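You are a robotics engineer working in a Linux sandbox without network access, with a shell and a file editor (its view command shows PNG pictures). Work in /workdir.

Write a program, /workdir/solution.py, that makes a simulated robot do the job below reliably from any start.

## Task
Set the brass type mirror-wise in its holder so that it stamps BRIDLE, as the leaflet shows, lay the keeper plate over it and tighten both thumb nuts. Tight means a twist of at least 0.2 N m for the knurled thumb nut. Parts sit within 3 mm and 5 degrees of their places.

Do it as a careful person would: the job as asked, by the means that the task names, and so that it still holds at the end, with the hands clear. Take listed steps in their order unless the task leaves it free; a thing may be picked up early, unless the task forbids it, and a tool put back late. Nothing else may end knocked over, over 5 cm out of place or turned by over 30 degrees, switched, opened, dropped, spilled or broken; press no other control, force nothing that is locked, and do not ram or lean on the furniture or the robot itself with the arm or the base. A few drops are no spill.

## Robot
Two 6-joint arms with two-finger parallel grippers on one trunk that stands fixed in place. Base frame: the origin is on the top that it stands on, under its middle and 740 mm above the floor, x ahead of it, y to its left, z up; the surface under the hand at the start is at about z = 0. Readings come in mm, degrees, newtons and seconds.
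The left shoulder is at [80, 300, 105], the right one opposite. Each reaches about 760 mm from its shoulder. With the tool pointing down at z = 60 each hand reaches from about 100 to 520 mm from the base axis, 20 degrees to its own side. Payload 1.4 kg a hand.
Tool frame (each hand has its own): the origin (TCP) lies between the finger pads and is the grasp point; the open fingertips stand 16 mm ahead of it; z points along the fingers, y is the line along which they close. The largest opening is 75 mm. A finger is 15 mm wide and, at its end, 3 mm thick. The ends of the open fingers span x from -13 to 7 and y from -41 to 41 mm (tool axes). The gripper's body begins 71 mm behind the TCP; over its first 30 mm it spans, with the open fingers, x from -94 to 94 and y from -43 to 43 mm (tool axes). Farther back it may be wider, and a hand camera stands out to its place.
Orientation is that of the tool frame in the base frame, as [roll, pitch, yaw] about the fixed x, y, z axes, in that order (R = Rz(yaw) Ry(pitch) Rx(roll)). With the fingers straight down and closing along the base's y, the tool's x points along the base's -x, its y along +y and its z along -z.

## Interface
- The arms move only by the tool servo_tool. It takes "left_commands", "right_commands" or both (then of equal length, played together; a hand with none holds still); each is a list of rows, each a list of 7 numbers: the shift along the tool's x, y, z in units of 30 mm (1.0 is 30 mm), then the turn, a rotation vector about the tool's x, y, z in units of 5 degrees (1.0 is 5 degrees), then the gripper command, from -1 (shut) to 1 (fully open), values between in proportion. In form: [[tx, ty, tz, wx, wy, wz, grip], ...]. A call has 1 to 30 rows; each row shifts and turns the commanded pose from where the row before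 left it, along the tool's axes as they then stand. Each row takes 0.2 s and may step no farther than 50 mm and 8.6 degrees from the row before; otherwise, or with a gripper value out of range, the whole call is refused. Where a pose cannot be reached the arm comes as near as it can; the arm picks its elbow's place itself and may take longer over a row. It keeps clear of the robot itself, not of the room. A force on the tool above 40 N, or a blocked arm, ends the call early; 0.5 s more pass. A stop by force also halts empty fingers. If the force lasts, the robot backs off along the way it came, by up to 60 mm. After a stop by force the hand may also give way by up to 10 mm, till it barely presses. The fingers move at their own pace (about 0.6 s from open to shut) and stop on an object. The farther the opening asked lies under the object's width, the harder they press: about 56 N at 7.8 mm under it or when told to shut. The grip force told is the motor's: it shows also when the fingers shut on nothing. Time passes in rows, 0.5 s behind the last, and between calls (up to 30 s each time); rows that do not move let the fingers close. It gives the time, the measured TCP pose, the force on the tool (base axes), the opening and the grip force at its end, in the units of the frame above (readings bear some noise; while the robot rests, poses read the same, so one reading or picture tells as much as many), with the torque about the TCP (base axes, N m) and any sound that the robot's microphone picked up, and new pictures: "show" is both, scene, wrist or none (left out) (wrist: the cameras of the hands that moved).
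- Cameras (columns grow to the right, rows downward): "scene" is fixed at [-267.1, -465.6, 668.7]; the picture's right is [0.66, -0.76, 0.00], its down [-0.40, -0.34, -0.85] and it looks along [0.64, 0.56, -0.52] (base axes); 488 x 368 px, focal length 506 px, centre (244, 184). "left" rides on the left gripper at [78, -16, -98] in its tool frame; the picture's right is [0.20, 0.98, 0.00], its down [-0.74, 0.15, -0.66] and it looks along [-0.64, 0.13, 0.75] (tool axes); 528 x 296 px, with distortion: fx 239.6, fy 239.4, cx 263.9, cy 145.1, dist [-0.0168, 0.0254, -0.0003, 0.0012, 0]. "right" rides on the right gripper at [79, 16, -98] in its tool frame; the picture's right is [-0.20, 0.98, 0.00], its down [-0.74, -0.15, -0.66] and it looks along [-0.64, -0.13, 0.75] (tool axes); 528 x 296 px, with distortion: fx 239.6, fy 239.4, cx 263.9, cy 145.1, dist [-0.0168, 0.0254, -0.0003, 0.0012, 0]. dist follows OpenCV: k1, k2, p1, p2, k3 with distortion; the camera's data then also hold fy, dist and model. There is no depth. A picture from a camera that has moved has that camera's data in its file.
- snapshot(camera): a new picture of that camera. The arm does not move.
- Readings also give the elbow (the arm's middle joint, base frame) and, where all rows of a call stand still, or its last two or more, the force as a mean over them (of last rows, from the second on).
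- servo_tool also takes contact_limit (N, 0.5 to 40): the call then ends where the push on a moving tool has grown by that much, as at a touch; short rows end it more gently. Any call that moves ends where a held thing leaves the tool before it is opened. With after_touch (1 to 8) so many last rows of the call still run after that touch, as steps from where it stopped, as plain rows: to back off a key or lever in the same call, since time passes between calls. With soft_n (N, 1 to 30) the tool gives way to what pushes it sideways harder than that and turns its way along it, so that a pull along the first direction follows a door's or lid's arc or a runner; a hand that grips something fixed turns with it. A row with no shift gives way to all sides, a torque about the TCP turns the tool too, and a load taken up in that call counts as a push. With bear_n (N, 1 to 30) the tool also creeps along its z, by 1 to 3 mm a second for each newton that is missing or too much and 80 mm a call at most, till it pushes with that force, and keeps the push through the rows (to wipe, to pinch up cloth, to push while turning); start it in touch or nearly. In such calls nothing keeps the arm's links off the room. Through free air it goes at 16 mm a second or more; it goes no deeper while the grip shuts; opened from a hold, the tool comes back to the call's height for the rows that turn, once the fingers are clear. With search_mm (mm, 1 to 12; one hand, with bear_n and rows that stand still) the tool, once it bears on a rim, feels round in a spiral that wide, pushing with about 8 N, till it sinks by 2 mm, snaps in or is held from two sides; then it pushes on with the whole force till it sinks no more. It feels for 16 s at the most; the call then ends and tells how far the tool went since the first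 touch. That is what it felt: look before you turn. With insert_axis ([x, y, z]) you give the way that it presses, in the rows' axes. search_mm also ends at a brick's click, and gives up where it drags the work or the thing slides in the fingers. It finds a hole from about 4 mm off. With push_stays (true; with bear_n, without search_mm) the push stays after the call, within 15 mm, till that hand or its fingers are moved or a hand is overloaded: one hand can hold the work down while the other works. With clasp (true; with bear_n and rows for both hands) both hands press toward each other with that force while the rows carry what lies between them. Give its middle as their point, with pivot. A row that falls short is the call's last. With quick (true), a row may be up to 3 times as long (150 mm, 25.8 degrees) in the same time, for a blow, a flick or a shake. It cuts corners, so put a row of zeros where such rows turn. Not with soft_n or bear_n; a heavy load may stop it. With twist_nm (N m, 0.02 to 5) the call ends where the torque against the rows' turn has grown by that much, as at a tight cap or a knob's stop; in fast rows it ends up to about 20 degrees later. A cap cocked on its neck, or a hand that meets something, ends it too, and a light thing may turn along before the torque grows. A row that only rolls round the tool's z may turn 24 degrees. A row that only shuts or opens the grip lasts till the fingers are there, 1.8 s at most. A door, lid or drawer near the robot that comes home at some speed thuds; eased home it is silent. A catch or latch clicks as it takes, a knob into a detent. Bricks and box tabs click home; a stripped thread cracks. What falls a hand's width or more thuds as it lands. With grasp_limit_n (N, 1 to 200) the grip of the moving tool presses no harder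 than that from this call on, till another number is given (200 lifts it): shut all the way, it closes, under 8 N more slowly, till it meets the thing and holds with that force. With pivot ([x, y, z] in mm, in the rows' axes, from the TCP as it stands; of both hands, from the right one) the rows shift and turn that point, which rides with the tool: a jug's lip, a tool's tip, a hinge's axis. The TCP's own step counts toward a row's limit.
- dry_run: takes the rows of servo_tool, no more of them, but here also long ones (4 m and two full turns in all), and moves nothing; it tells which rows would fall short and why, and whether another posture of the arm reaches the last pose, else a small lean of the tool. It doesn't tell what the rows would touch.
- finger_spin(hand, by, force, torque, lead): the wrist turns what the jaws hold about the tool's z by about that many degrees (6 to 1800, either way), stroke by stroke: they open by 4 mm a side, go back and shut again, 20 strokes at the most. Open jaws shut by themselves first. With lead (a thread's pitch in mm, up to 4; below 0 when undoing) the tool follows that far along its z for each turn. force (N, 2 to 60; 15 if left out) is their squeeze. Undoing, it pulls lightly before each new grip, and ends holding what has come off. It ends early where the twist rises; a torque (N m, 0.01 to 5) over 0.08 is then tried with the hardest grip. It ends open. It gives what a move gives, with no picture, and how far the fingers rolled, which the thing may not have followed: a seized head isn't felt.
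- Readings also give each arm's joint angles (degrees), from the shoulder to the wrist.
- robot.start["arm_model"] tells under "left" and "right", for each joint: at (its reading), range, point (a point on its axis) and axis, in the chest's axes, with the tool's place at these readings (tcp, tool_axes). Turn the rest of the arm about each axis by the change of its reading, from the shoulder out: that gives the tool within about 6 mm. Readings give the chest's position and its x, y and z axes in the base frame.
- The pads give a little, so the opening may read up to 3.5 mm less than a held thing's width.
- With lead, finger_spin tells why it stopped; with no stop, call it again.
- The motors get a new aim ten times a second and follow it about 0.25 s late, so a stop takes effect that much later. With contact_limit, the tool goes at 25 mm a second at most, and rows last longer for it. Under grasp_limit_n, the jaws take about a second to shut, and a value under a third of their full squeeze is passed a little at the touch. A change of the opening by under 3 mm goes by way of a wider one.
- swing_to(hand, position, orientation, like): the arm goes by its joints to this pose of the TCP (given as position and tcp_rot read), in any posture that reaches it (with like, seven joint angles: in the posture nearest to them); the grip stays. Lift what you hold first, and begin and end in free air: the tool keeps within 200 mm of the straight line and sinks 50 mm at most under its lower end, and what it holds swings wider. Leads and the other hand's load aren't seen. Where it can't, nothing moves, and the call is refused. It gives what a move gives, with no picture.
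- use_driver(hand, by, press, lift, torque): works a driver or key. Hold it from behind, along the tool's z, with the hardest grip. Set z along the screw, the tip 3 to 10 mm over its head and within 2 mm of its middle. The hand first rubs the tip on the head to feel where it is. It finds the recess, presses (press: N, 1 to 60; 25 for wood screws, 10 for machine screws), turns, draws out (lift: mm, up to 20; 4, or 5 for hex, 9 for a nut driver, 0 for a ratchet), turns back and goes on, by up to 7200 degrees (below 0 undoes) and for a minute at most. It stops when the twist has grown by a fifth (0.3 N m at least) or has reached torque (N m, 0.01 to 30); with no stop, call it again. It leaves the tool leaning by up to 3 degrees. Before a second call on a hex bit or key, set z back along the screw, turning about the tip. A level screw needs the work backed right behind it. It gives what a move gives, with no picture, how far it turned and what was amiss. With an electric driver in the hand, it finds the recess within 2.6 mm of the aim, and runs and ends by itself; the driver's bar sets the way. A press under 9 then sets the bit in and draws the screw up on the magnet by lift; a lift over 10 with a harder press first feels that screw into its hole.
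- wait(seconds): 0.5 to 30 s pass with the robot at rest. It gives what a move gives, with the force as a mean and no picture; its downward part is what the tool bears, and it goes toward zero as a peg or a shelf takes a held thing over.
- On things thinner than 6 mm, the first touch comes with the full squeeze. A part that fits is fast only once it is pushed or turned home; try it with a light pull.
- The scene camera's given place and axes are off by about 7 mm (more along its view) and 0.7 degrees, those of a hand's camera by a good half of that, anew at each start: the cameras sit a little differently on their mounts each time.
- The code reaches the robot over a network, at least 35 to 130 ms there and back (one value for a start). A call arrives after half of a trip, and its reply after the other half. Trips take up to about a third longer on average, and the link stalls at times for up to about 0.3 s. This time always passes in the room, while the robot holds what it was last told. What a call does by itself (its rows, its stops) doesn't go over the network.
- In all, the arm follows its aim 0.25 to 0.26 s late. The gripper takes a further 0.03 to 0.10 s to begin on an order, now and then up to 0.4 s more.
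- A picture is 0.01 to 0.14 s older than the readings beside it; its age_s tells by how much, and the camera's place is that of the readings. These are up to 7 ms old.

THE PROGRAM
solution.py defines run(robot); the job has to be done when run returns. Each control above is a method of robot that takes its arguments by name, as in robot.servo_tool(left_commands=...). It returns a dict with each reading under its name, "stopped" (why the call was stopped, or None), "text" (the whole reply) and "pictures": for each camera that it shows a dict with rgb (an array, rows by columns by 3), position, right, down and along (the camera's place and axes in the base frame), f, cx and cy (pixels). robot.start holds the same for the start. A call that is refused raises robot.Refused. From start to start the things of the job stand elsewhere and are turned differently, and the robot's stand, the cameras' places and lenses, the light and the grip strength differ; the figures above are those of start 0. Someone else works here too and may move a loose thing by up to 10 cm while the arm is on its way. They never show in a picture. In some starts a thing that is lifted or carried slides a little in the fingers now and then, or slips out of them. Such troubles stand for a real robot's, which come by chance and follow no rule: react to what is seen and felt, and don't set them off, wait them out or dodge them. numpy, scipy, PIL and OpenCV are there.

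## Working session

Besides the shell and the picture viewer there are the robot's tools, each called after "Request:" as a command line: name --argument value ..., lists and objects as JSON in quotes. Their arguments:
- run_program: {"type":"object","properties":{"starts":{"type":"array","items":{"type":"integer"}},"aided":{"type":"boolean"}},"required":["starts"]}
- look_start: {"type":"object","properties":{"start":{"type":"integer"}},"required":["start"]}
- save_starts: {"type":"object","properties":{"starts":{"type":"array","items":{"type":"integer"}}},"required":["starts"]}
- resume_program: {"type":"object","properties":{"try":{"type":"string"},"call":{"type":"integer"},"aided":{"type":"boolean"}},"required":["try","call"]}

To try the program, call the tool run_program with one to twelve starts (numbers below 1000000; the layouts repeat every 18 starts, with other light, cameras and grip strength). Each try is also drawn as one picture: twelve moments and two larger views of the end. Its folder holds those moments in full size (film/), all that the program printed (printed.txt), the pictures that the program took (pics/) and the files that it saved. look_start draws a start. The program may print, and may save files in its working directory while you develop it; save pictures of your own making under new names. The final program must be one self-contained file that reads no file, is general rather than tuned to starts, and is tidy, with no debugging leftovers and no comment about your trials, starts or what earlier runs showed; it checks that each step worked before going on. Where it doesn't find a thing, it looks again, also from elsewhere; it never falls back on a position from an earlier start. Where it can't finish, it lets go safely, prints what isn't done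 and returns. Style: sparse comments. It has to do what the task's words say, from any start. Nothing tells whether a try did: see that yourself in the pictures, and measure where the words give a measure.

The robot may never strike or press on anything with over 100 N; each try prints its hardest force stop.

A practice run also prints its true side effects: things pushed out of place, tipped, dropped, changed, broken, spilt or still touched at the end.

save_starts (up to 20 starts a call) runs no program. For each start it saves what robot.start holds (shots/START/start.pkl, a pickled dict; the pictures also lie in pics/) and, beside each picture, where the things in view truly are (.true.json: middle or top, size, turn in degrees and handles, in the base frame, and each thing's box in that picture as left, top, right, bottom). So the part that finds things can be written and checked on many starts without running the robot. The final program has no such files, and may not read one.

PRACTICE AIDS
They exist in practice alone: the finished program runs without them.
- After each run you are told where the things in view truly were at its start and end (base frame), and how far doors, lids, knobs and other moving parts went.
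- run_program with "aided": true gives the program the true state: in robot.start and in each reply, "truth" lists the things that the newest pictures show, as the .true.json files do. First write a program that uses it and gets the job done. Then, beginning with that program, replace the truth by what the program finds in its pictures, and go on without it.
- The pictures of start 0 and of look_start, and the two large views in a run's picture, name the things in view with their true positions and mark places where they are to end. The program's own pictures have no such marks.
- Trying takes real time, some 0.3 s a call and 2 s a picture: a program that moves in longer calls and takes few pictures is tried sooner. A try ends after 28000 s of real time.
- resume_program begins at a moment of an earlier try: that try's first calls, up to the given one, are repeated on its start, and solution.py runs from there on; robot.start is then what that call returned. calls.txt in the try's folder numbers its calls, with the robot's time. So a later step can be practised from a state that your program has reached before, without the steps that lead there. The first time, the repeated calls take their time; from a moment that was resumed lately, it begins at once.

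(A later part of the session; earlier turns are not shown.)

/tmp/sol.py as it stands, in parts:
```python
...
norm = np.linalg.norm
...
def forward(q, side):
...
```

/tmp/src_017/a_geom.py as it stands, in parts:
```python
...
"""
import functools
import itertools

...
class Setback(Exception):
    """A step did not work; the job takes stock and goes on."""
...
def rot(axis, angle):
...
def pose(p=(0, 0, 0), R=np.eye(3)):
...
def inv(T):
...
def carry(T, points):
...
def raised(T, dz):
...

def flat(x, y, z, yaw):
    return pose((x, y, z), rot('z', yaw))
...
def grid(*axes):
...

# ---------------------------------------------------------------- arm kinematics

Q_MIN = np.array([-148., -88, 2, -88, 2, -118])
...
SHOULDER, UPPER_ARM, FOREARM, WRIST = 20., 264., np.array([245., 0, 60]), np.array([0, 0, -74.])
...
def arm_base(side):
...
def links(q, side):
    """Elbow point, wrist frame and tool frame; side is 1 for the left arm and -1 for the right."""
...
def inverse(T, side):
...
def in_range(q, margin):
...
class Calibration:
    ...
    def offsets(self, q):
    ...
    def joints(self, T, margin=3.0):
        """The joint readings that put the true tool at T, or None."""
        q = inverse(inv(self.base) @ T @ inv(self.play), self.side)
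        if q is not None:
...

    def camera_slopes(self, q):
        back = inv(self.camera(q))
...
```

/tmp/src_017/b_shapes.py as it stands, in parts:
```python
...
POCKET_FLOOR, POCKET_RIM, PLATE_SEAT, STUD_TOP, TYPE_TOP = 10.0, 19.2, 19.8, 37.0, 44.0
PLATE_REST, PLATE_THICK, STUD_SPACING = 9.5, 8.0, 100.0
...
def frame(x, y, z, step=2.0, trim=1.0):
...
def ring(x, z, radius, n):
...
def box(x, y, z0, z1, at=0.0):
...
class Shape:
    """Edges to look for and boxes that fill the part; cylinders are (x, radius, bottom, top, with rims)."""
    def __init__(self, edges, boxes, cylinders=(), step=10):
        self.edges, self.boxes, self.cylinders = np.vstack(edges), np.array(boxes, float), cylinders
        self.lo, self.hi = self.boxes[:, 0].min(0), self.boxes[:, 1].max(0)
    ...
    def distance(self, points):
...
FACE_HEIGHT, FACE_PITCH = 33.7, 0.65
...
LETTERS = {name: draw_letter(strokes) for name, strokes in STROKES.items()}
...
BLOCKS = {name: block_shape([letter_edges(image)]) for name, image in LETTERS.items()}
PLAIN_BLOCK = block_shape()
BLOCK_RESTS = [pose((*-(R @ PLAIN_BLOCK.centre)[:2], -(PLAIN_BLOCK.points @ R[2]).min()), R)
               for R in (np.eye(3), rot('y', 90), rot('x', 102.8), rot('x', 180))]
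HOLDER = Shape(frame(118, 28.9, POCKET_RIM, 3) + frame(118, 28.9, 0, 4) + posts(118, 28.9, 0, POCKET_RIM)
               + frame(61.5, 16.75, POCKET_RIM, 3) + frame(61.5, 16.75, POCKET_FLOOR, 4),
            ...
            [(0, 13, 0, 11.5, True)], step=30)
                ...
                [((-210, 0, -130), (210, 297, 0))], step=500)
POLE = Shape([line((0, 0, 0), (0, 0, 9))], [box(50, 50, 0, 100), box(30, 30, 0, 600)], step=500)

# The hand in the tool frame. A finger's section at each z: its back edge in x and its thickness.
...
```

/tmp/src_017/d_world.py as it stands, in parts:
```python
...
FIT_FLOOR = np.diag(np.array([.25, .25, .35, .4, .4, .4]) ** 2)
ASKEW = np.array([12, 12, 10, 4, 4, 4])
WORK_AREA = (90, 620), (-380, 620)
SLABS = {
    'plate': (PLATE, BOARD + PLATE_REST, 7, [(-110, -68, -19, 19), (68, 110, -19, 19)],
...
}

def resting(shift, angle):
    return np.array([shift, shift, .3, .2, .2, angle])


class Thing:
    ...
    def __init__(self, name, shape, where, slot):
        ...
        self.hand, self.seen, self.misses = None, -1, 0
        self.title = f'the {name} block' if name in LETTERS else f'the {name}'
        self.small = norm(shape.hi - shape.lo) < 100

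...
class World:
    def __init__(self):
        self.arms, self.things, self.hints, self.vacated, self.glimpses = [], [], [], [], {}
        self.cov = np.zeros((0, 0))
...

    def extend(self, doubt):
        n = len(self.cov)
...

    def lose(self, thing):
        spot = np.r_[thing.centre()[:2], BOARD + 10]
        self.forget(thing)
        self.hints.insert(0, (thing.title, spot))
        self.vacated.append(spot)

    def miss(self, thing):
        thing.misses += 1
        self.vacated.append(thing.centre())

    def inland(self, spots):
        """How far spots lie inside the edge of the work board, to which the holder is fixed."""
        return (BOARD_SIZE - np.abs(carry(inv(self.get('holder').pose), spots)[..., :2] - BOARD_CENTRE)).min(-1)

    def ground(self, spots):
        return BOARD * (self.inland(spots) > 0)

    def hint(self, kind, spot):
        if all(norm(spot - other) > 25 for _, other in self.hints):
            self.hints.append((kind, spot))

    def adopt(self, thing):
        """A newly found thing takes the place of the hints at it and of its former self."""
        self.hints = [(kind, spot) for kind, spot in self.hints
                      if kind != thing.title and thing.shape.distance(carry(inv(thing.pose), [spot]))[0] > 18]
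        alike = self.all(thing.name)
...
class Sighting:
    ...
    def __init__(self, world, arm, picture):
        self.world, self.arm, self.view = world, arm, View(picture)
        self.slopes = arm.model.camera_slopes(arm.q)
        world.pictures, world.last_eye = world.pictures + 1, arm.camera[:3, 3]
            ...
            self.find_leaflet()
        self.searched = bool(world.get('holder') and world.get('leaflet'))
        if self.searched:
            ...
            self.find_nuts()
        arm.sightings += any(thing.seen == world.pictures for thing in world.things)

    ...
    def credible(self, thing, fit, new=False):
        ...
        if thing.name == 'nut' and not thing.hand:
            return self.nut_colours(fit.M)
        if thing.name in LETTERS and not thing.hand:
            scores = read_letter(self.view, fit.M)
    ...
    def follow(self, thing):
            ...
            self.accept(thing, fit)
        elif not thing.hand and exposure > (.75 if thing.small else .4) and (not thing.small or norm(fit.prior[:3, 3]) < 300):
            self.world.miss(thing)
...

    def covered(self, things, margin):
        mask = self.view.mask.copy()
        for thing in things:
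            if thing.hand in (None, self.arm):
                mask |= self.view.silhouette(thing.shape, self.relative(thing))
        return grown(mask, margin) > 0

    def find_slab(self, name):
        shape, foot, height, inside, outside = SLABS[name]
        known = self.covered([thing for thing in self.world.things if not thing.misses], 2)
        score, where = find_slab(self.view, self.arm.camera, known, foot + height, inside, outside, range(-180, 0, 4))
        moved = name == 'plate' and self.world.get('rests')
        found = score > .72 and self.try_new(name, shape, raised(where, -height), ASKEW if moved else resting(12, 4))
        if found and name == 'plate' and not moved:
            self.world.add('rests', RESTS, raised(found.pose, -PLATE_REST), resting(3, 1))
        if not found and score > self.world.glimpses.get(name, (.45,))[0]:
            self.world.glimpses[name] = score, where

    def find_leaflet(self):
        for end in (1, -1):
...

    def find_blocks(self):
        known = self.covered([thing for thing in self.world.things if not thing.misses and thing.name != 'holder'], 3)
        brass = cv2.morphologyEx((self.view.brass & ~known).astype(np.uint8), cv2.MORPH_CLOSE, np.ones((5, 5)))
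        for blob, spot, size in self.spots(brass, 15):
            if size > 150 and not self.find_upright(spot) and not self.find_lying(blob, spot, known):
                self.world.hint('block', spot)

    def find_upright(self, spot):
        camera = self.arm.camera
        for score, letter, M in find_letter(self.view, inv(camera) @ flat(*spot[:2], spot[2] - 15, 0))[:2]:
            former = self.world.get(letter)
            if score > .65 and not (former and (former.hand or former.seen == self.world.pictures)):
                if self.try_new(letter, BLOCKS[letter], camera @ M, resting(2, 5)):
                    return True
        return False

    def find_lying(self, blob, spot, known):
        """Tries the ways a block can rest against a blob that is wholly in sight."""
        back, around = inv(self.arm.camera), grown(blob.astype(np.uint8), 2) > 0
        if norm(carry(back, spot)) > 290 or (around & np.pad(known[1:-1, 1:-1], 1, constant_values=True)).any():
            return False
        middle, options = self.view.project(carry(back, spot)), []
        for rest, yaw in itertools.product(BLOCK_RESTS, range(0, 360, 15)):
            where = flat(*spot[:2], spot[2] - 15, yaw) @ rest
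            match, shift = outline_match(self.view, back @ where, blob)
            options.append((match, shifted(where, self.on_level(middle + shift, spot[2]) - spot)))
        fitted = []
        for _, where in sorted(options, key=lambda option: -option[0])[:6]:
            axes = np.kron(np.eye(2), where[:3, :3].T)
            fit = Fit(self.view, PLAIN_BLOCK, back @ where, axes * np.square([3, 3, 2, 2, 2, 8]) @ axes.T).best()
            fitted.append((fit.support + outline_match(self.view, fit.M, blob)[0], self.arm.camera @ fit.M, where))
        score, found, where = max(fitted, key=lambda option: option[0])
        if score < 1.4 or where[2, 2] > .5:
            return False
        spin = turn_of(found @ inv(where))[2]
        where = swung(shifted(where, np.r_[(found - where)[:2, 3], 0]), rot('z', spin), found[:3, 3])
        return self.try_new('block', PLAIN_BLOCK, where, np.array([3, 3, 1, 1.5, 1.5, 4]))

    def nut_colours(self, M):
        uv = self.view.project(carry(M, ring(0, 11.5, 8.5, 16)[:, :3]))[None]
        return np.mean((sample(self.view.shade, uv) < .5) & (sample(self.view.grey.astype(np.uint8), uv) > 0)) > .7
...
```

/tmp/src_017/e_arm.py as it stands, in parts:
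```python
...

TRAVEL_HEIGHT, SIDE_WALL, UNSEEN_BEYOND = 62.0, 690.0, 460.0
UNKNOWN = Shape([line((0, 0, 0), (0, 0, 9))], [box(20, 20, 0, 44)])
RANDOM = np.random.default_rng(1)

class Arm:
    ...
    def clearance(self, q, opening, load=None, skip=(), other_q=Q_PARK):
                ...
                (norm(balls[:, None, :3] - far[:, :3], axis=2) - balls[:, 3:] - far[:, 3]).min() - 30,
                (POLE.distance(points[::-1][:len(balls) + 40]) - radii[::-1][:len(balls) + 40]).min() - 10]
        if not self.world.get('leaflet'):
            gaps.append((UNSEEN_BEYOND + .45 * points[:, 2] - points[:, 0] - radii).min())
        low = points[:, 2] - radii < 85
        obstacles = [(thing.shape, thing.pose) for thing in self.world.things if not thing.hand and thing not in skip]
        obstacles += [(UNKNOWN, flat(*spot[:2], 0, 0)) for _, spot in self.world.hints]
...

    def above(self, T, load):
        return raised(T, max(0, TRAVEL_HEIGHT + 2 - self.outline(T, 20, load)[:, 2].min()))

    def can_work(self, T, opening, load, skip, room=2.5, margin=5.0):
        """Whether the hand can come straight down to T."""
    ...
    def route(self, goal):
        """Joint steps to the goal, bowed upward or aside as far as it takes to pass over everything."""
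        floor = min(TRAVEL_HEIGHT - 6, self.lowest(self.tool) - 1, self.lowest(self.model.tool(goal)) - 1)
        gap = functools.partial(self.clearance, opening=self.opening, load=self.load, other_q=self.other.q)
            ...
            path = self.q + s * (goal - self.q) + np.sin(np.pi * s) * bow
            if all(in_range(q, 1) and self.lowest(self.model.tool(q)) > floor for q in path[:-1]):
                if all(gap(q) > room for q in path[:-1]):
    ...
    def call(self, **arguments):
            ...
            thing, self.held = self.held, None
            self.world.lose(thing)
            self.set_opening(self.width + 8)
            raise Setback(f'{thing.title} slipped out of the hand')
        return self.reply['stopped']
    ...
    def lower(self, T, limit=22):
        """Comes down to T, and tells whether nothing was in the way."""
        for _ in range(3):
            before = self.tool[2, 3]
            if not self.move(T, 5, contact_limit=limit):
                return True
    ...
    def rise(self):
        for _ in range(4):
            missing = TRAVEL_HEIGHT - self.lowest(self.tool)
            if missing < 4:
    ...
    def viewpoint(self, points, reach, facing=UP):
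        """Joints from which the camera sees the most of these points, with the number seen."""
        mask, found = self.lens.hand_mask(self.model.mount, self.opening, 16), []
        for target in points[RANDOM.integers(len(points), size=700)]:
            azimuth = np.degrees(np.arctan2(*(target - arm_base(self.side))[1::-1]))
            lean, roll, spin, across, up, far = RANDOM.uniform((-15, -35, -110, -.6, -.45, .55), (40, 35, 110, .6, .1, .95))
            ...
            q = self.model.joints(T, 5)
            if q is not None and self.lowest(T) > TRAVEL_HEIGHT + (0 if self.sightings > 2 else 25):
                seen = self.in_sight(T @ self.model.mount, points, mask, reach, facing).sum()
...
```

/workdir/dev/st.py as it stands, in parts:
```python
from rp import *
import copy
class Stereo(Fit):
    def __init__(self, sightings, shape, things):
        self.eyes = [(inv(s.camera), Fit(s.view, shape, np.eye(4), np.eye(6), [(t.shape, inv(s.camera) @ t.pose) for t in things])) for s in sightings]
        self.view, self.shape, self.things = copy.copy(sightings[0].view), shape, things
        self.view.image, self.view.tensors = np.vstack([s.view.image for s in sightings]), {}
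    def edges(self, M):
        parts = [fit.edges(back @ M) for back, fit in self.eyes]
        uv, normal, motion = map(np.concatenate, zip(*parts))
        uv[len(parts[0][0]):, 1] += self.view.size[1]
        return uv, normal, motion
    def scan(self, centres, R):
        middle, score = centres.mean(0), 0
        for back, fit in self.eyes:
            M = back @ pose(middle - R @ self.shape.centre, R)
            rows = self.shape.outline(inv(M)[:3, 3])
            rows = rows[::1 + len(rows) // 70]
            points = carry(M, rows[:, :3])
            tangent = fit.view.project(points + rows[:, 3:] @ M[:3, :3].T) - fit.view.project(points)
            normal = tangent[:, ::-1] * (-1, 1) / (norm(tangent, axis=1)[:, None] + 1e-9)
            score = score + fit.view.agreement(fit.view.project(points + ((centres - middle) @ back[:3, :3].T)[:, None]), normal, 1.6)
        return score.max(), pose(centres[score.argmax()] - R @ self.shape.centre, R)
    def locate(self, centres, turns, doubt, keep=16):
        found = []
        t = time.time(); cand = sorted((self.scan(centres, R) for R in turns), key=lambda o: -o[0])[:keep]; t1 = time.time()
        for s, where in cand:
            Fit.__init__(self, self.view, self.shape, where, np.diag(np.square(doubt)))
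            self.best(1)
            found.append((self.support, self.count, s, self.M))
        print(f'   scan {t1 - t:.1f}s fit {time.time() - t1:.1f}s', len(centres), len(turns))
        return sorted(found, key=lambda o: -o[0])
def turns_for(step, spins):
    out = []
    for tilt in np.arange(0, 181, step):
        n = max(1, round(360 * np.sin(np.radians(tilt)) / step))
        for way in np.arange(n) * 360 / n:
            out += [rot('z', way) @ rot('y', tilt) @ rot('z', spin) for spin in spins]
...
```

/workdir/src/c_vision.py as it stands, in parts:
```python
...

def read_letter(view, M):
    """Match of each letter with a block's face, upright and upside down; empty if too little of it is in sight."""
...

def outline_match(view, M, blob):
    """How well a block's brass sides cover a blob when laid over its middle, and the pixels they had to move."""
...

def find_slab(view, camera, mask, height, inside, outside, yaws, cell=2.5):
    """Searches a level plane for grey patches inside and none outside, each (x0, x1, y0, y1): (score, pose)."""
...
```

```bash
cd /workdir/dev; cat > t22.py <<'EOF'
from t20 import series
from rp import *
from t11 import log
for s in (0, 1, 2, 4, 5, 7, 9, 13):
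    run = f'017_start{s}'; L = log(run)
    for n in ('left', 'right'):
        S = series(run, n); side = 1 if n == 'left' else -1
        rows = [(r[2] - r[1], norm(forward(r[2], side)[:3, 3] - forward(r[1], side)[:3, 3]), norm(forward(p[2] - p[1] + r[1], side)[:3, 3] - forward(r[2], side)[:3, 3])) for p, r in zip(S, S[1:]) if np.abs(r[1] - p[1]).max() > 20 and not r[5]]
        if len(rows) < 5: continue
        D = np.array([r[0] for r in rows])
        print(s, n[0], len(rows), 'mean', D.mean(0).round(1), 'std', D.std(0).round(1), 'lead mm', np.percentile([r[1] for r in rows], [50, 90]).round(), 'kept-lead mm', np.percentile([r[2] for r in rows], [50, 90]).round())
EOF
python3 t22.py | tail -16; grep -h "move" ../runs/017_start{1,7,13}/printed.txt | awk -F'[][]' '{split($4,a," "); e=sqrt(a[1]^2+a[2]^2); if (a[3]^2<400) print e}' | sort -n | awk '{a[NR]=$1} END {print NR, a[int(NR*.5)], a[int(NR*.8)], a[int(NR*.95)], a[NR]}'
```

```text
0 l 17 mean [ 0.1 -0.1  0.  -0.1  0.1  0. ] std [0.2 0.4 0.3 0.4 0.3 0.4] lead mm [3. 5.] kept-lead mm [3. 7.]
0 r 5 mean [-0.1 -0.2  0.4 -0.2 -0.1 -0. ] std [0.2 0.5 0.5 0.1 0.3 0.3] lead mm [3. 4.] kept-lead mm [3. 4.]
1 l 90 mean [ 0.1  0.1 -0.5  0.2  0.  -0.3] std [0.4 0.4 0.7 0.5 0.4 0.6] lead mm [4. 7.] kept-lead mm [3. 6.]
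1 r 14 mean [ 0.1 -0.3 -0.1  0.1 -0.   0.1] std [0.2 0.4 0.4 0.5 0.2 0.3] lead mm [2. 6.] kept-lead mm [4. 6.]
2 l 65 mean [ 0.  -0.3 -0.4  1.2 -0.4  0.3] std [0.2 0.8 1.6 2.6 0.5 0.3] lead mm [ 5. 12.] kept-lead mm [4. 7.]
2 r 45 mean [ 0.1 -0.7  0.9  0.1  0.   0.2] std [0.2 0.7 1.3 0.5 0.3 0.5] lead mm [4. 8.] kept-lead mm [3. 5.]
4 l 34 mean [-4.   4.4 -2.2 -3.7 -2.2 -0.2] std [7.9 8.3 5.3 8.1 4.3 1.6] lead mm [  4. 186.] kept-lead mm [ 4. 37.]
4 r 11 mean [ 0.2 -0.1 -0.2  0.2 -0.1  0.2] std [0.2 0.4 0.5 0.4 0.1 0.2] lead mm [3. 5.] kept-lead mm [3. 5.]
5 l 45 mean [-0.1 -0.3  0.3 -0.  -0.1 -0.1] std [0.4 0.5 0.8 0.5 0.4 0.4] lead mm [4. 7.] kept-lead mm [5. 8.]
5 r 37 mean [ 0.   0.  -0.   0.1 -0.   0. ] std [0.3 0.5 0.6 0.4 0.4 0.3] lead mm [3. 5.] kept-lead mm [4. 6.]
7 l 48 mean [-0.3 -0.5  0.7 -0.5 -0.2 -0.5] std [0.4 0.7 1.1 0.6 0.3 0.5] lead mm [5. 7.] kept-lead mm [3. 7.]
7 r 46 mean [-0.   0.1 -0.2  0.3 -0.   0.2] std [0.2 0.4 0.5 0.5 0.2 0.5] lead mm [2. 4.] kept-lead mm [2. 4.]
9 l 13 mean [-0.2  0.1 -0.1  0.1 -0.1 -0.1] std [0.3 0.3 0.4 0.4 0.3 0.3] lead mm [2. 3.] kept-lead mm [4. 6.]
9 r 8 mean [ 0.  -0.1  0.2 -0.1 -0.1 -0. ] std [0.1 0.3 0.4 0.2 0.4 0.2] lead mm [3. 5.] kept-lead mm [3. 4.]
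13 l 97 mean [-0.2 -0.2  0.1 -0.   0.  -0.2] std [0.2 0.4 0.4 0.3 0.3 0.3] lead mm [3. 4.] kept-lead mm [3. 6.]
13 r 37 mean [ 0.1  0.  -0.2  0.2  0.  -0. ] std [0.2 0.4 0.5 0.5 0.3 0.3] lead mm [2. 4.] kept-lead mm [3. 6.]
237 1.38101 2.78649 5.35292 7.43105
```

```bash
cd /workdir/dev; cat > t23.py <<'EOF'
from t20 import series
from t11 import log
import numpy as np
L = log('017_start4')
for i, q, qc, tau, far, st in series('017_start4'):
    if 186 <= i <= 196: print(i, q.round(), (qc - q).round(1), len(L[i][1]['left_commands']), [f'{k}: {v}' for k, v in L[i][2].items() if 'reach' in k or 'command' in k], L[i][2]['stopped'])
EOF
python3 t23.py | tail -11 | cut -c1-420
```

```text
200 [1.37 2.13 2.96 3.4  8.13]
[(33, '017_start2/', '470'), (11, '017_start12', '140'), (8, '017_start12', '174'), (7, '017_start12', '208'), (7, '017_start12', '123'), (6, '017_start12', '157'), (5, '017_start12', '106'), (5, '017_start12', '191'), (4, '017_start2/', '146'), (4, '017_start1/', '82'), (3, '017_start5/', '36'), (3, '017_start5/', '169')]
188 [ -4. -40. 141.  74. 127. -33.] [-0.7  0.3 -0.4 -0.5  0.3 -1.4] 11 [] None
189 [ -4. -41. 141.  74. 127. -34.] [-0.6  0.4 -0.4 -0.5  0.3 -1.3] 1 [] None
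190 [ -6. -39. 140.  69. 120. -16.] [-11.7  16.   -6.4 -35.  -44.1 106.5] 23 ["left hand out of reach, approached as far as the arm can: row 4 (row 4: the arm would meet the robot's body; short by 8.0 mm and 5.0 degrees)"] None
191 [ -6. -39. 140.  69. 120. -16.] [ -29.8   16.    16.8  -86.3  -21.8 -142.1] 20 ["left hand out of reach, approached as far as the arm can: row 1 (row 1: the arm would meet the robot's body; short by 11.0 mm and 7.0 degrees)"] None
192 [ -6. -39. 140.  69. 120. -16.] [-10.9  39.5   4.5 -45.8 -10.6   8.6] 20 ["left hand out of reach, approached as far as the arm can: row 1 (row 1: the arm would meet the robot's body; short by 12.0 mm and 7.0 degrees)"] None
193 [ -6. -39. 140.  69. 120. -16.] [-10.9  39.5   4.5 -45.8 -10.6   8.6] 1 [] None
194 [  3.  21.  78.  80. 115. -73.] [-16.9  24.2 -16.9 -12.7 -11.3  -0.2] 11 [] None
195 [  3.  22.  78.  80. 115. -73.] [-16.9  24.1 -16.8 -12.7 -11.3  -0.2] 1 [] None
196 [ 7. 20. 80. 75. 70. -2.] [-18.1  22.4 -14.9 -14.8 -11.1   0. ] 13 [] None
```

```bash
cd /workdir; cat > dev/ed.py <<'EOF'
def sub(path, old, new):
    path = '/workdir/src/' + path; s = open(path).read(); assert s.count(old) == 1, (path, s.count(old), old); open(path, 'w').write(s.replace(old, new))
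def between(path, first, last, new):
    """Replaces from the start of first up to the start of last."""
    path = '/workdir/src/' + path; s = open(path).read(); assert s.count(first) == 1, (path, s.count(first), first)
    i = s.index(first); j = s.index(last, i + 1) if last else len(s); open(path, 'w').write(s[:i] + new + s[j:])
EOF
cd dev; python3 - <<'EOF'
from ed import *
# ---- geometry
sub('a_geom.py', "import functools\n", "import copy\nimport functools\n")
sub('a_geom.py', '''def flat(x, y, z, yaw):''', '''def tilt(T):
    return np.degrees(np.arccos(np.clip(T[2, 2], -1, 1)))


def flat(x, y, z, yaw):''')
sub('a_geom.py', '''# ---------------------------------------------------------------- arm kinematics
''', '''def attitudes(steepest, spins, step=22.5):
    """Rotations spread evenly over all tilts up to the steepest."""
    return [rot('z', way) @ rot('y', angle) @ rot('z', spin) for angle in np.arange(0, steepest + 1, step) for spin in spins
            for way in np.linspace(0, 360, max(1, round(360 * np.sin(np.radians(angle)) / step)), endpoint=False)]


def segment_distance(points, a, b):
    along = np.clip((points - a) @ (b - a) / norm(b - a) ** 2, 0, 1)
    return norm(points - a - np.outer(along, b - a), axis=1)


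# ---------------------------------------------------------------- arm kinematics
''')
between('a_geom.py', '''        q = inverse(inv(self.base) @ T''', '''    def camera_slopes''', '''        true = inverse(inv(self.base) @ T @ inv(self.play), self.side)
        if not in_range(true, margin - 2):
            return None
        q = true - self.offsets(true - self.errors[:6])
        return q if in_range(q, margin) else None

''')
# ---- shapes
between('b_shapes.py', 'BLOCK_RESTS =', 'HOLDER = Shape', '')
sub('b_shapes.py', '''POLE = Shape([line((0, 0, 0), (0, 0, 9))], [box(50, 50, 0, 100), box(30, 30, 0, 600)], step=500)
''', '''POLE = Shape([], [box(50, 50, 0, 100), box(30, 30, 0, 600)], step=500)
PLINTH = Shape([], [box(40, 100, -105, -35)], step=500)
UNKNOWN = Shape([], [box(20, 20, 0, 44)])
''')
sub('b_shapes.py', "self.edges, self.boxes, self.cylinders = np.vstack(edges), np.array(boxes, float), cylinders",
    "self.edges, self.boxes, self.cylinders = np.vstack([np.zeros((0, 6)), *edges]), np.array(boxes, float), cylinders")
# ---- vision
between('c_vision.py', 'def outline_match', 'def find_slab', '''def brass_match(view, M, brass):
    """How well a block's brass sides cover the brass that is seen about it."""
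    body, face = view.silhouette(PLAIN_BLOCK, M), view.blank()
    if inv(M)[2, 3] > FACE_HEIGHT:
        view.fill(face, carry(M, grid((-10, 10), (-11, 11), (32,))))
    near = grown(body, 6) > (face | view.mask)
    return (near & brass & (body > 0)).sum() / max(1, (near & (brass | (body > 0))).sum())


''')
sub('c_vision.py', '''def read_letter(view, M):''', '''class Stereo(Fit):
    """Fits a shape to two pictures at once, stacked into one. Poses are in the base frame."""

    def __init__(self, views, cameras, shape, blockers, doubt):
        stack = copy.copy(views[0])
        stack.image, stack.tensors = np.vstack([view.image for view in views]), {}
        super().__init__(stack, shape, np.eye(4), np.diag(np.square(doubt)))
        self.eyes = [(back, Fit(view, shape, back, self.cov, [(other, back @ where) for other, where in blockers]))
                     for view, back in zip(views, map(inv, cameras))]

    def edges(self, M):
        upper, lower = (eye.edges(back @ M) for back, eye in self.eyes)
        lower[0][:, 1] += self.view.size[1]
        return [np.concatenate(both) for both in zip(upper, lower)]

    def scan(self, centres, R):
        """The best of these centres for one attitude: (score, pose)."""
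        middle, score = centres.mean(0), 0
        for back, eye in self.eyes:
            M, project = back @ pose(middle - R @ self.shape.centre, R), eye.view.project
            rows = self.shape.outline(inv(M)[:3, 3])
            rows = rows[::1 + len(rows) // 70]
            points = carry(M, rows[:, :3])
            tangent = project(points + rows[:, 3:] @ M[:3, :3].T) - project(points)
            normal = tangent[:, ::-1] * (-1, 1) / (norm(tangent, axis=1)[:, None] + 1e-9)
            score = score + eye.view.agreement(project(points + (centres - middle)[:, None] @ back[:3, :3].T), normal, 1.6)
        return score.max(), pose(centres[score.argmax()] - R @ self.shape.centre, R)

    def candidates(self, centres, turns):
        for _, self.prior in sorted((self.scan(centres, R) for R in turns), key=lambda option: -option[0])[:16]:
            if self.best(1).count > 60:
                yield self.support, self.M


def read_letter(view, M):''')
# ---- world
sub('d_world.py', "ASKEW = np.array([12, 12, 10, 4, 4, 4])\n", "")
sub('d_world.py', "WORK_AREA = (90, 620), (-380, 620)\n", "WORK_AREA, TRAVEL_HEIGHT = ((90, 620), (-380, 620)), 62.0\n")
sub('d_world.py', '''

def resting(shift, angle):''', '''# How a fallen part is sought: its shape, the grid (span, step, rise) and the attitudes tried, and what these leave open.
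FALLEN = {
    'block': (PLAIN_BLOCK, (39, 3, 3), attitudes(180, np.arange(0, 180, 22.5)), (2, 2, 2, 9, 9, 9)),
    'nut': (NUT, (60, 3, 4), attitudes(90, (0,)), (2, 2, 2, 9, 9, .1)),
    'plate': (PLATE, (80, 4, 6), attitudes(0, range(-180, 0, 3)), (5, 3, 4, 7, 3, 2)),
}


def resting(shift, angle):''')
sub('d_world.py', '''        self.title = f'the {name} block' if name in LETTERS else f'the {name}'
''', '''        self.kind, self.title = ('block', f'the {name} block') if name in LETTERS else (name, f'the {name}')
''')
between('d_world.py', "        self.arms, self.things, self.hints, self.vacated, self.glimpses", "    def extend", '''        self.arms, self.things, self.cov = [], [], np.zeros((0, 0))
        self.hints, self.vacated, self.glimpses, self.lost, self.fallen = [], [], {}, {}, False
        self.pictures, self.last_eye = 0, np.zeros(3)

''')
between('d_world.py', "    def lose(self, thing):", "    def inland", '''    def lose(self, thing):
        self.lost[thing.kind] = thing.centre()
        self.vacated.append(thing.centre())
        self.forget(thing)

    def miss(self, thing):
        thing.misses += 1
        self.vacated.append(thing.centre())
        if thing.misses > 1 and thing.small:
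            self.lose(thing)

    def standing(self):
        return [thing for thing in self.things if not thing.hand and not thing.misses]

    def collides(self, shape, where, skip=None):
        points = carry(where, shape.points)
        return (points[:, 2] < self.ground(points) - 4).mean() > .1 or any(
            other.shape.distance(carry(inv(other.pose), points)).min() < -3 for other in self.standing() if other is not skip)

    def ceiling(self):
        """The height at which the fingers pass over everything; what has fallen may have landed on something."""
        tops = [thing.centre()[2] + 26 for thing in self.things if thing.small and not thing.hand]
        return max(TRAVEL_HEIGHT + 35 * self.fallen, 0, *tops)

''')
between('d_world.py', "        self.hints = [(kind, spot) for kind, spot in self.hints\n", "        alike =", '''        self.hints = [hint for hint in self.hints if thing.shape.distance(carry(inv(thing.pose), [hint[1]]))[0] > 18]
''')
sub('d_world.py', '''        self.searched = bool(''', '''        self.camera = arm.camera
        self.searched = bool(''')
sub('d_world.py', '''            return self.nut_colours(fit.M)
''', '''            return self.nut_colours(fit.M, .5 if new else .85)
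''')
between('d_world.py', "        elif not thing.hand and exposure >", "    def covered", '''        elif not (thing.hand or self.world.fallen):
            if exposure > .75 and norm(fit.prior[:3, 3]) < 300 if thing.small else exposure > .4:
                self.world.miss(thing)

    def try_new(self, name, shape, where, doubt):
        """Adds a thing if the picture bears it out."""
        thing = self.world.add(name, shape, where, doubt)
        fit = self.fit(thing)
        if self.credible(thing, fit, True) and not (thing.small and self.world.collides(shape, where, thing)):
            self.accept(thing, fit)
            self.world.adopt(thing)
            return thing
        self.world.forget(thing)

''')
between('d_world.py', "    def covered(", "    def find_leaflet", '''    def covered(self, things, margin):
        mask = self.view.mask.copy()
        for thing in things:
            if thing.hand in (None, self.arm) and not thing.misses:
                mask |= self.view.silhouette(thing.shape, self.relative(thing))
        return grown(mask, margin) > 0

    def find_slab(self, name):
        shape, foot, height, inside, outside = SLABS[name]
        known = self.covered(self.world.things, 2)
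        score, where = find_slab(self.view, self.arm.camera, known, foot + height, inside, outside, range(-180, 0, 4))
        moved = name == 'plate' and self.world.get('rests')
        found = score > .72 and not moved and self.try_new(name, shape, raised(where, -height), resting(12, 4))
        if found and name == 'plate':
            self.world.add('rests', RESTS, raised(found.pose, -PLATE_REST), resting(3, 1))
        if not found and score > self.world.glimpses.get(name, (.45,))[0]:
            self.world.glimpses[name] = score, where

''')
between('d_world.py', "    def find_blocks(self):", None, '''    def find_blocks(self):
        holder = self.world.get('holder')
        known = self.covered([thing for thing in self.world.things if thing.kind in ('block', 'leaflet')], 3)
        self.colour['block'] = self.view.brass & ~known
        brass = cv2.morphologyEx(self.colour['block'].astype(np.uint8), cv2.MORPH_CLOSE, np.ones((5, 5)))
        for _, spot, size in self.spots(brass, 15):
            if size < 150 or self.find_upright(raised(pose(spot), -15)):
                continue
            higher = self.on_level(self.view.project(carry(inv(self.arm.camera), spot)), spot[2] + POCKET_FLOOR + 8)
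            in_pocket = (np.abs(carry(inv(holder.pose), higher)[:2]) < (65, 22)).all()
            if not (in_pocket and self.find_upright(raised(pose(higher), -23))):
                self.world.hint('block', spot)

    def find_upright(self, where, doubt=resting(2, 5), **limits):
        camera = self.arm.camera
        for score, letter, M in find_letter(self.view, inv(camera) @ where, **limits)[:2]:
            former = self.world.get(letter)
            if score > .65 and not (former and (former.hand or former.seen == self.world.pictures)):
                if self.try_new(letter, BLOCKS[letter], camera @ M, doubt):
                    return True
        return False

    def nut_colours(self, M, darker_than):
        uv = self.view.project(carry(M, ring(0, 11.5, 8.5, 16)[:, :3]))[None]
        return np.mean((sample(self.view.shade, uv) < darker_than) & (sample(self.view.grey.astype(np.uint8), uv) > 0)) > .7

    def find_nuts(self):
        small = self.covered([thing for thing in self.world.things if thing.small or thing.name == 'leaflet'], 0)
        self.colour['nut'], self.colour['plate'] = self.view.grey & (self.view.shade < .85) & ~small, self.view.grey
        dark = (self.view.grey & (self.view.shade < .45) & ~self.covered(self.world.things, 4)).astype(np.uint8)
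        for blob, spot, size in self.spots(cv2.morphologyEx(dark, cv2.MORPH_OPEN, np.ones((3, 3))), 7):
            if 120 < size < 1000 and len(self.world.sure('nut')) < 2:
                around = grown(blob.astype(np.uint8), 8) > grown(blob.astype(np.uint8), 4)
                found = self.try_new('nut', NUT, flat(*spot[:2], spot[2] - 7, 0), resting(4, .1))
                if not found and self.view.wood[around].mean() > .5:
                    self.world.hint('nut', spot)

    def share_of(self, kind, points):
        """How much of the picture round each point has the colour of such a part."""
        uv = self.view.project(carry(inv(self.camera), points))
        return sample(cv2.GaussianBlur(self.colour[kind].astype(np.float32), (0, 0), 7 if kind == 'nut' else 12), uv[None])[0]

    def salvage(self, earlier, kind, spot):
        """Searches this picture and an earlier one for a part that may lie any way up and on anything."""
        world, both, (shape, (span, step, rise), turns, doubt) = self.world, (earlier, self), FALLEN[kind]
        centres = grid(*(np.arange(c - span, c + span, step) for c in spot[:2]), np.arange(5, 72, rise))
        shares = np.min([each.share_of(kind, centres) for each in both], 0)
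        likeliest = np.argsort(-shares)[:2000 if kind == 'block' else 15000]
        centres = centres[likeliest[shares[likeliest] > (.6 if kind == 'nut' else .08)]]
        if not len(centres):
            return
        blockers = [(thing.shape, thing.pose) for thing in world.standing() if norm(thing.centre() - spot) < 200]
        stereo, options = Stereo([each.view for each in both], [each.camera for each in both], shape, blockers, doubt), []
        for support, where in stereo.candidates(centres, turns):
            match = np.mean([brass_match(each.view, inv(each.camera) @ where, each.colour[kind]) for each in both]
                            ) if kind == 'block' else 1
            if support > .62 and match > .45 and not world.collides(shape, where):
                options.append((support + match / 2, where))
        if not options:
            return
        where, doubt = max(options, key=lambda option: option[0])[1], np.array([2, 2, 1.5, 1.5, 1.5, 2])
        if kind == 'nut' and tilt(where) < 15:
            where = flat(*(carry(where, shape.centre) - shape.centre), 0)
        if kind == 'block' and tilt(where) < 15:
            self.find_upright(where, doubt, span=3, yaws=(0, 180))
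        else:
            world.adopt(world.add(kind, shape, where, doubt))
''')
sub('d_world.py', "        self.world, self.arm, self.view = world, arm, View(picture)\n", "        self.world, self.arm, self.view, self.colour = world, arm, View(picture), {}\n")
sub('d_world.py', "        self.camera = arm.camera\n        self.searched", "        self.searched")
sub('d_world.py', "        arm.sightings += any(", "        self.camera = arm.camera\n        arm.sightings += any(")
# ---- arm
between('e_arm.py', "TRAVEL_HEIGHT, SIDE_WALL", "RANDOM =", "SIDE_WALL, UNSEEN_BEYOND = 690.0, 460.0\n")
sub('e_arm.py', "radii[::-1][:len(balls) + 40]).min() - 10]\n", "radii[::-1][:len(balls) + 40]).min() - 10, self.own_gap(q, opening)]\n")
sub('e_arm.py', "        low = points[:, 2] - radii < 85\n", "        low = points[:, 2] - radii < 110\n")
between('e_arm.py', "    def above(self", "    def can_work", '''    def own_gap(self, q, opening):
        """How far the hand keeps from its own arm's plinth and upper link, beyond what the robot demands."""
        elbow, _, T = links(q, self.side)
        base = arm_base(self.side)
        if norm(T[:2, 3] - base[:2]) > 330:
            return 20
        fingers, balls = carry(T, hand_points(round(opening))), arm_balls(q, self.side)[8:]
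        points, radii = np.r_[fingers, balls[:, :3]], np.r_[np.zeros(len(fingers)), balls[:, 3]]
        shoulder = base + rot('z', -self.side * q[0])[:, 0] * SHOULDER
        return (np.minimum(PLINTH.distance(points - base) - 20, segment_distance(points, shoulder, elbow) - 55) - radii).min()

    def above(self, T, load):
        return raised(T, max(0, self.world.ceiling() + 2 - self.outline(T, 20, load)[:, 2].min()))

''')
sub('e_arm.py', "floor = min(TRAVEL_HEIGHT - 6,", "floor = min(self.world.ceiling() - 6,")
sub('e_arm.py', "all(in_range(q, 1) and self", "all(in_range(q, 1) and in_range(q + self.model.offsets(q), 0) and self")
sub('e_arm.py', '''            self.world.lose(thing)
            self.set_opening''', '''            self.world.lose(thing)
            self.world.fallen = True
            self.set_opening''')
sub('e_arm.py', "missing = TRAVEL_HEIGHT - self.lowest", "missing = self.world.ceiling() - self.lowest")
sub('e_arm.py', '''        mask, found = self.lens.hand_mask(self.model.mount, self.opening, 16), []
''', '''        mask, found = self.lens.hand_mask(self.model.mount, self.opening, 16), []
        height = self.world.ceiling() + (0 if self.sightings > 2 else 25)
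''')
sub('e_arm.py', "self.lowest(T) > TRAVEL_HEIGHT + (0 if self.sightings > 2 else 25):", "self.lowest(T) > height:")
sub('e_arm.py', '''        """Comes down to T, and tells whether nothing was in the way."""
''', '''        """Comes down to T, and tells whether nothing was in the way."""
        if norm(self.error(T)[:2]) > 8 and not self.settle(raised(T, -self.error(T)[2]), 8, 5, 2):
            raise Setback(f'the {self.name} hand does not get to where it should come down')
''')
EOF
grep -n "TRAVEL_HEIGHT\|ASKEW" ../src/*.py
```

```text
../src/d_world.py:4:WORK_AREA, TRAVEL_HEIGHT = ((90, 620), (-380, 620)), 62.0
../src/d_world.py:92:        return max(TRAVEL_HEIGHT + 35 * self.fallen, 0, *tops)
../src/g_steps.py:31:                self.world.loosen(thing, ASKEW / 5)
```

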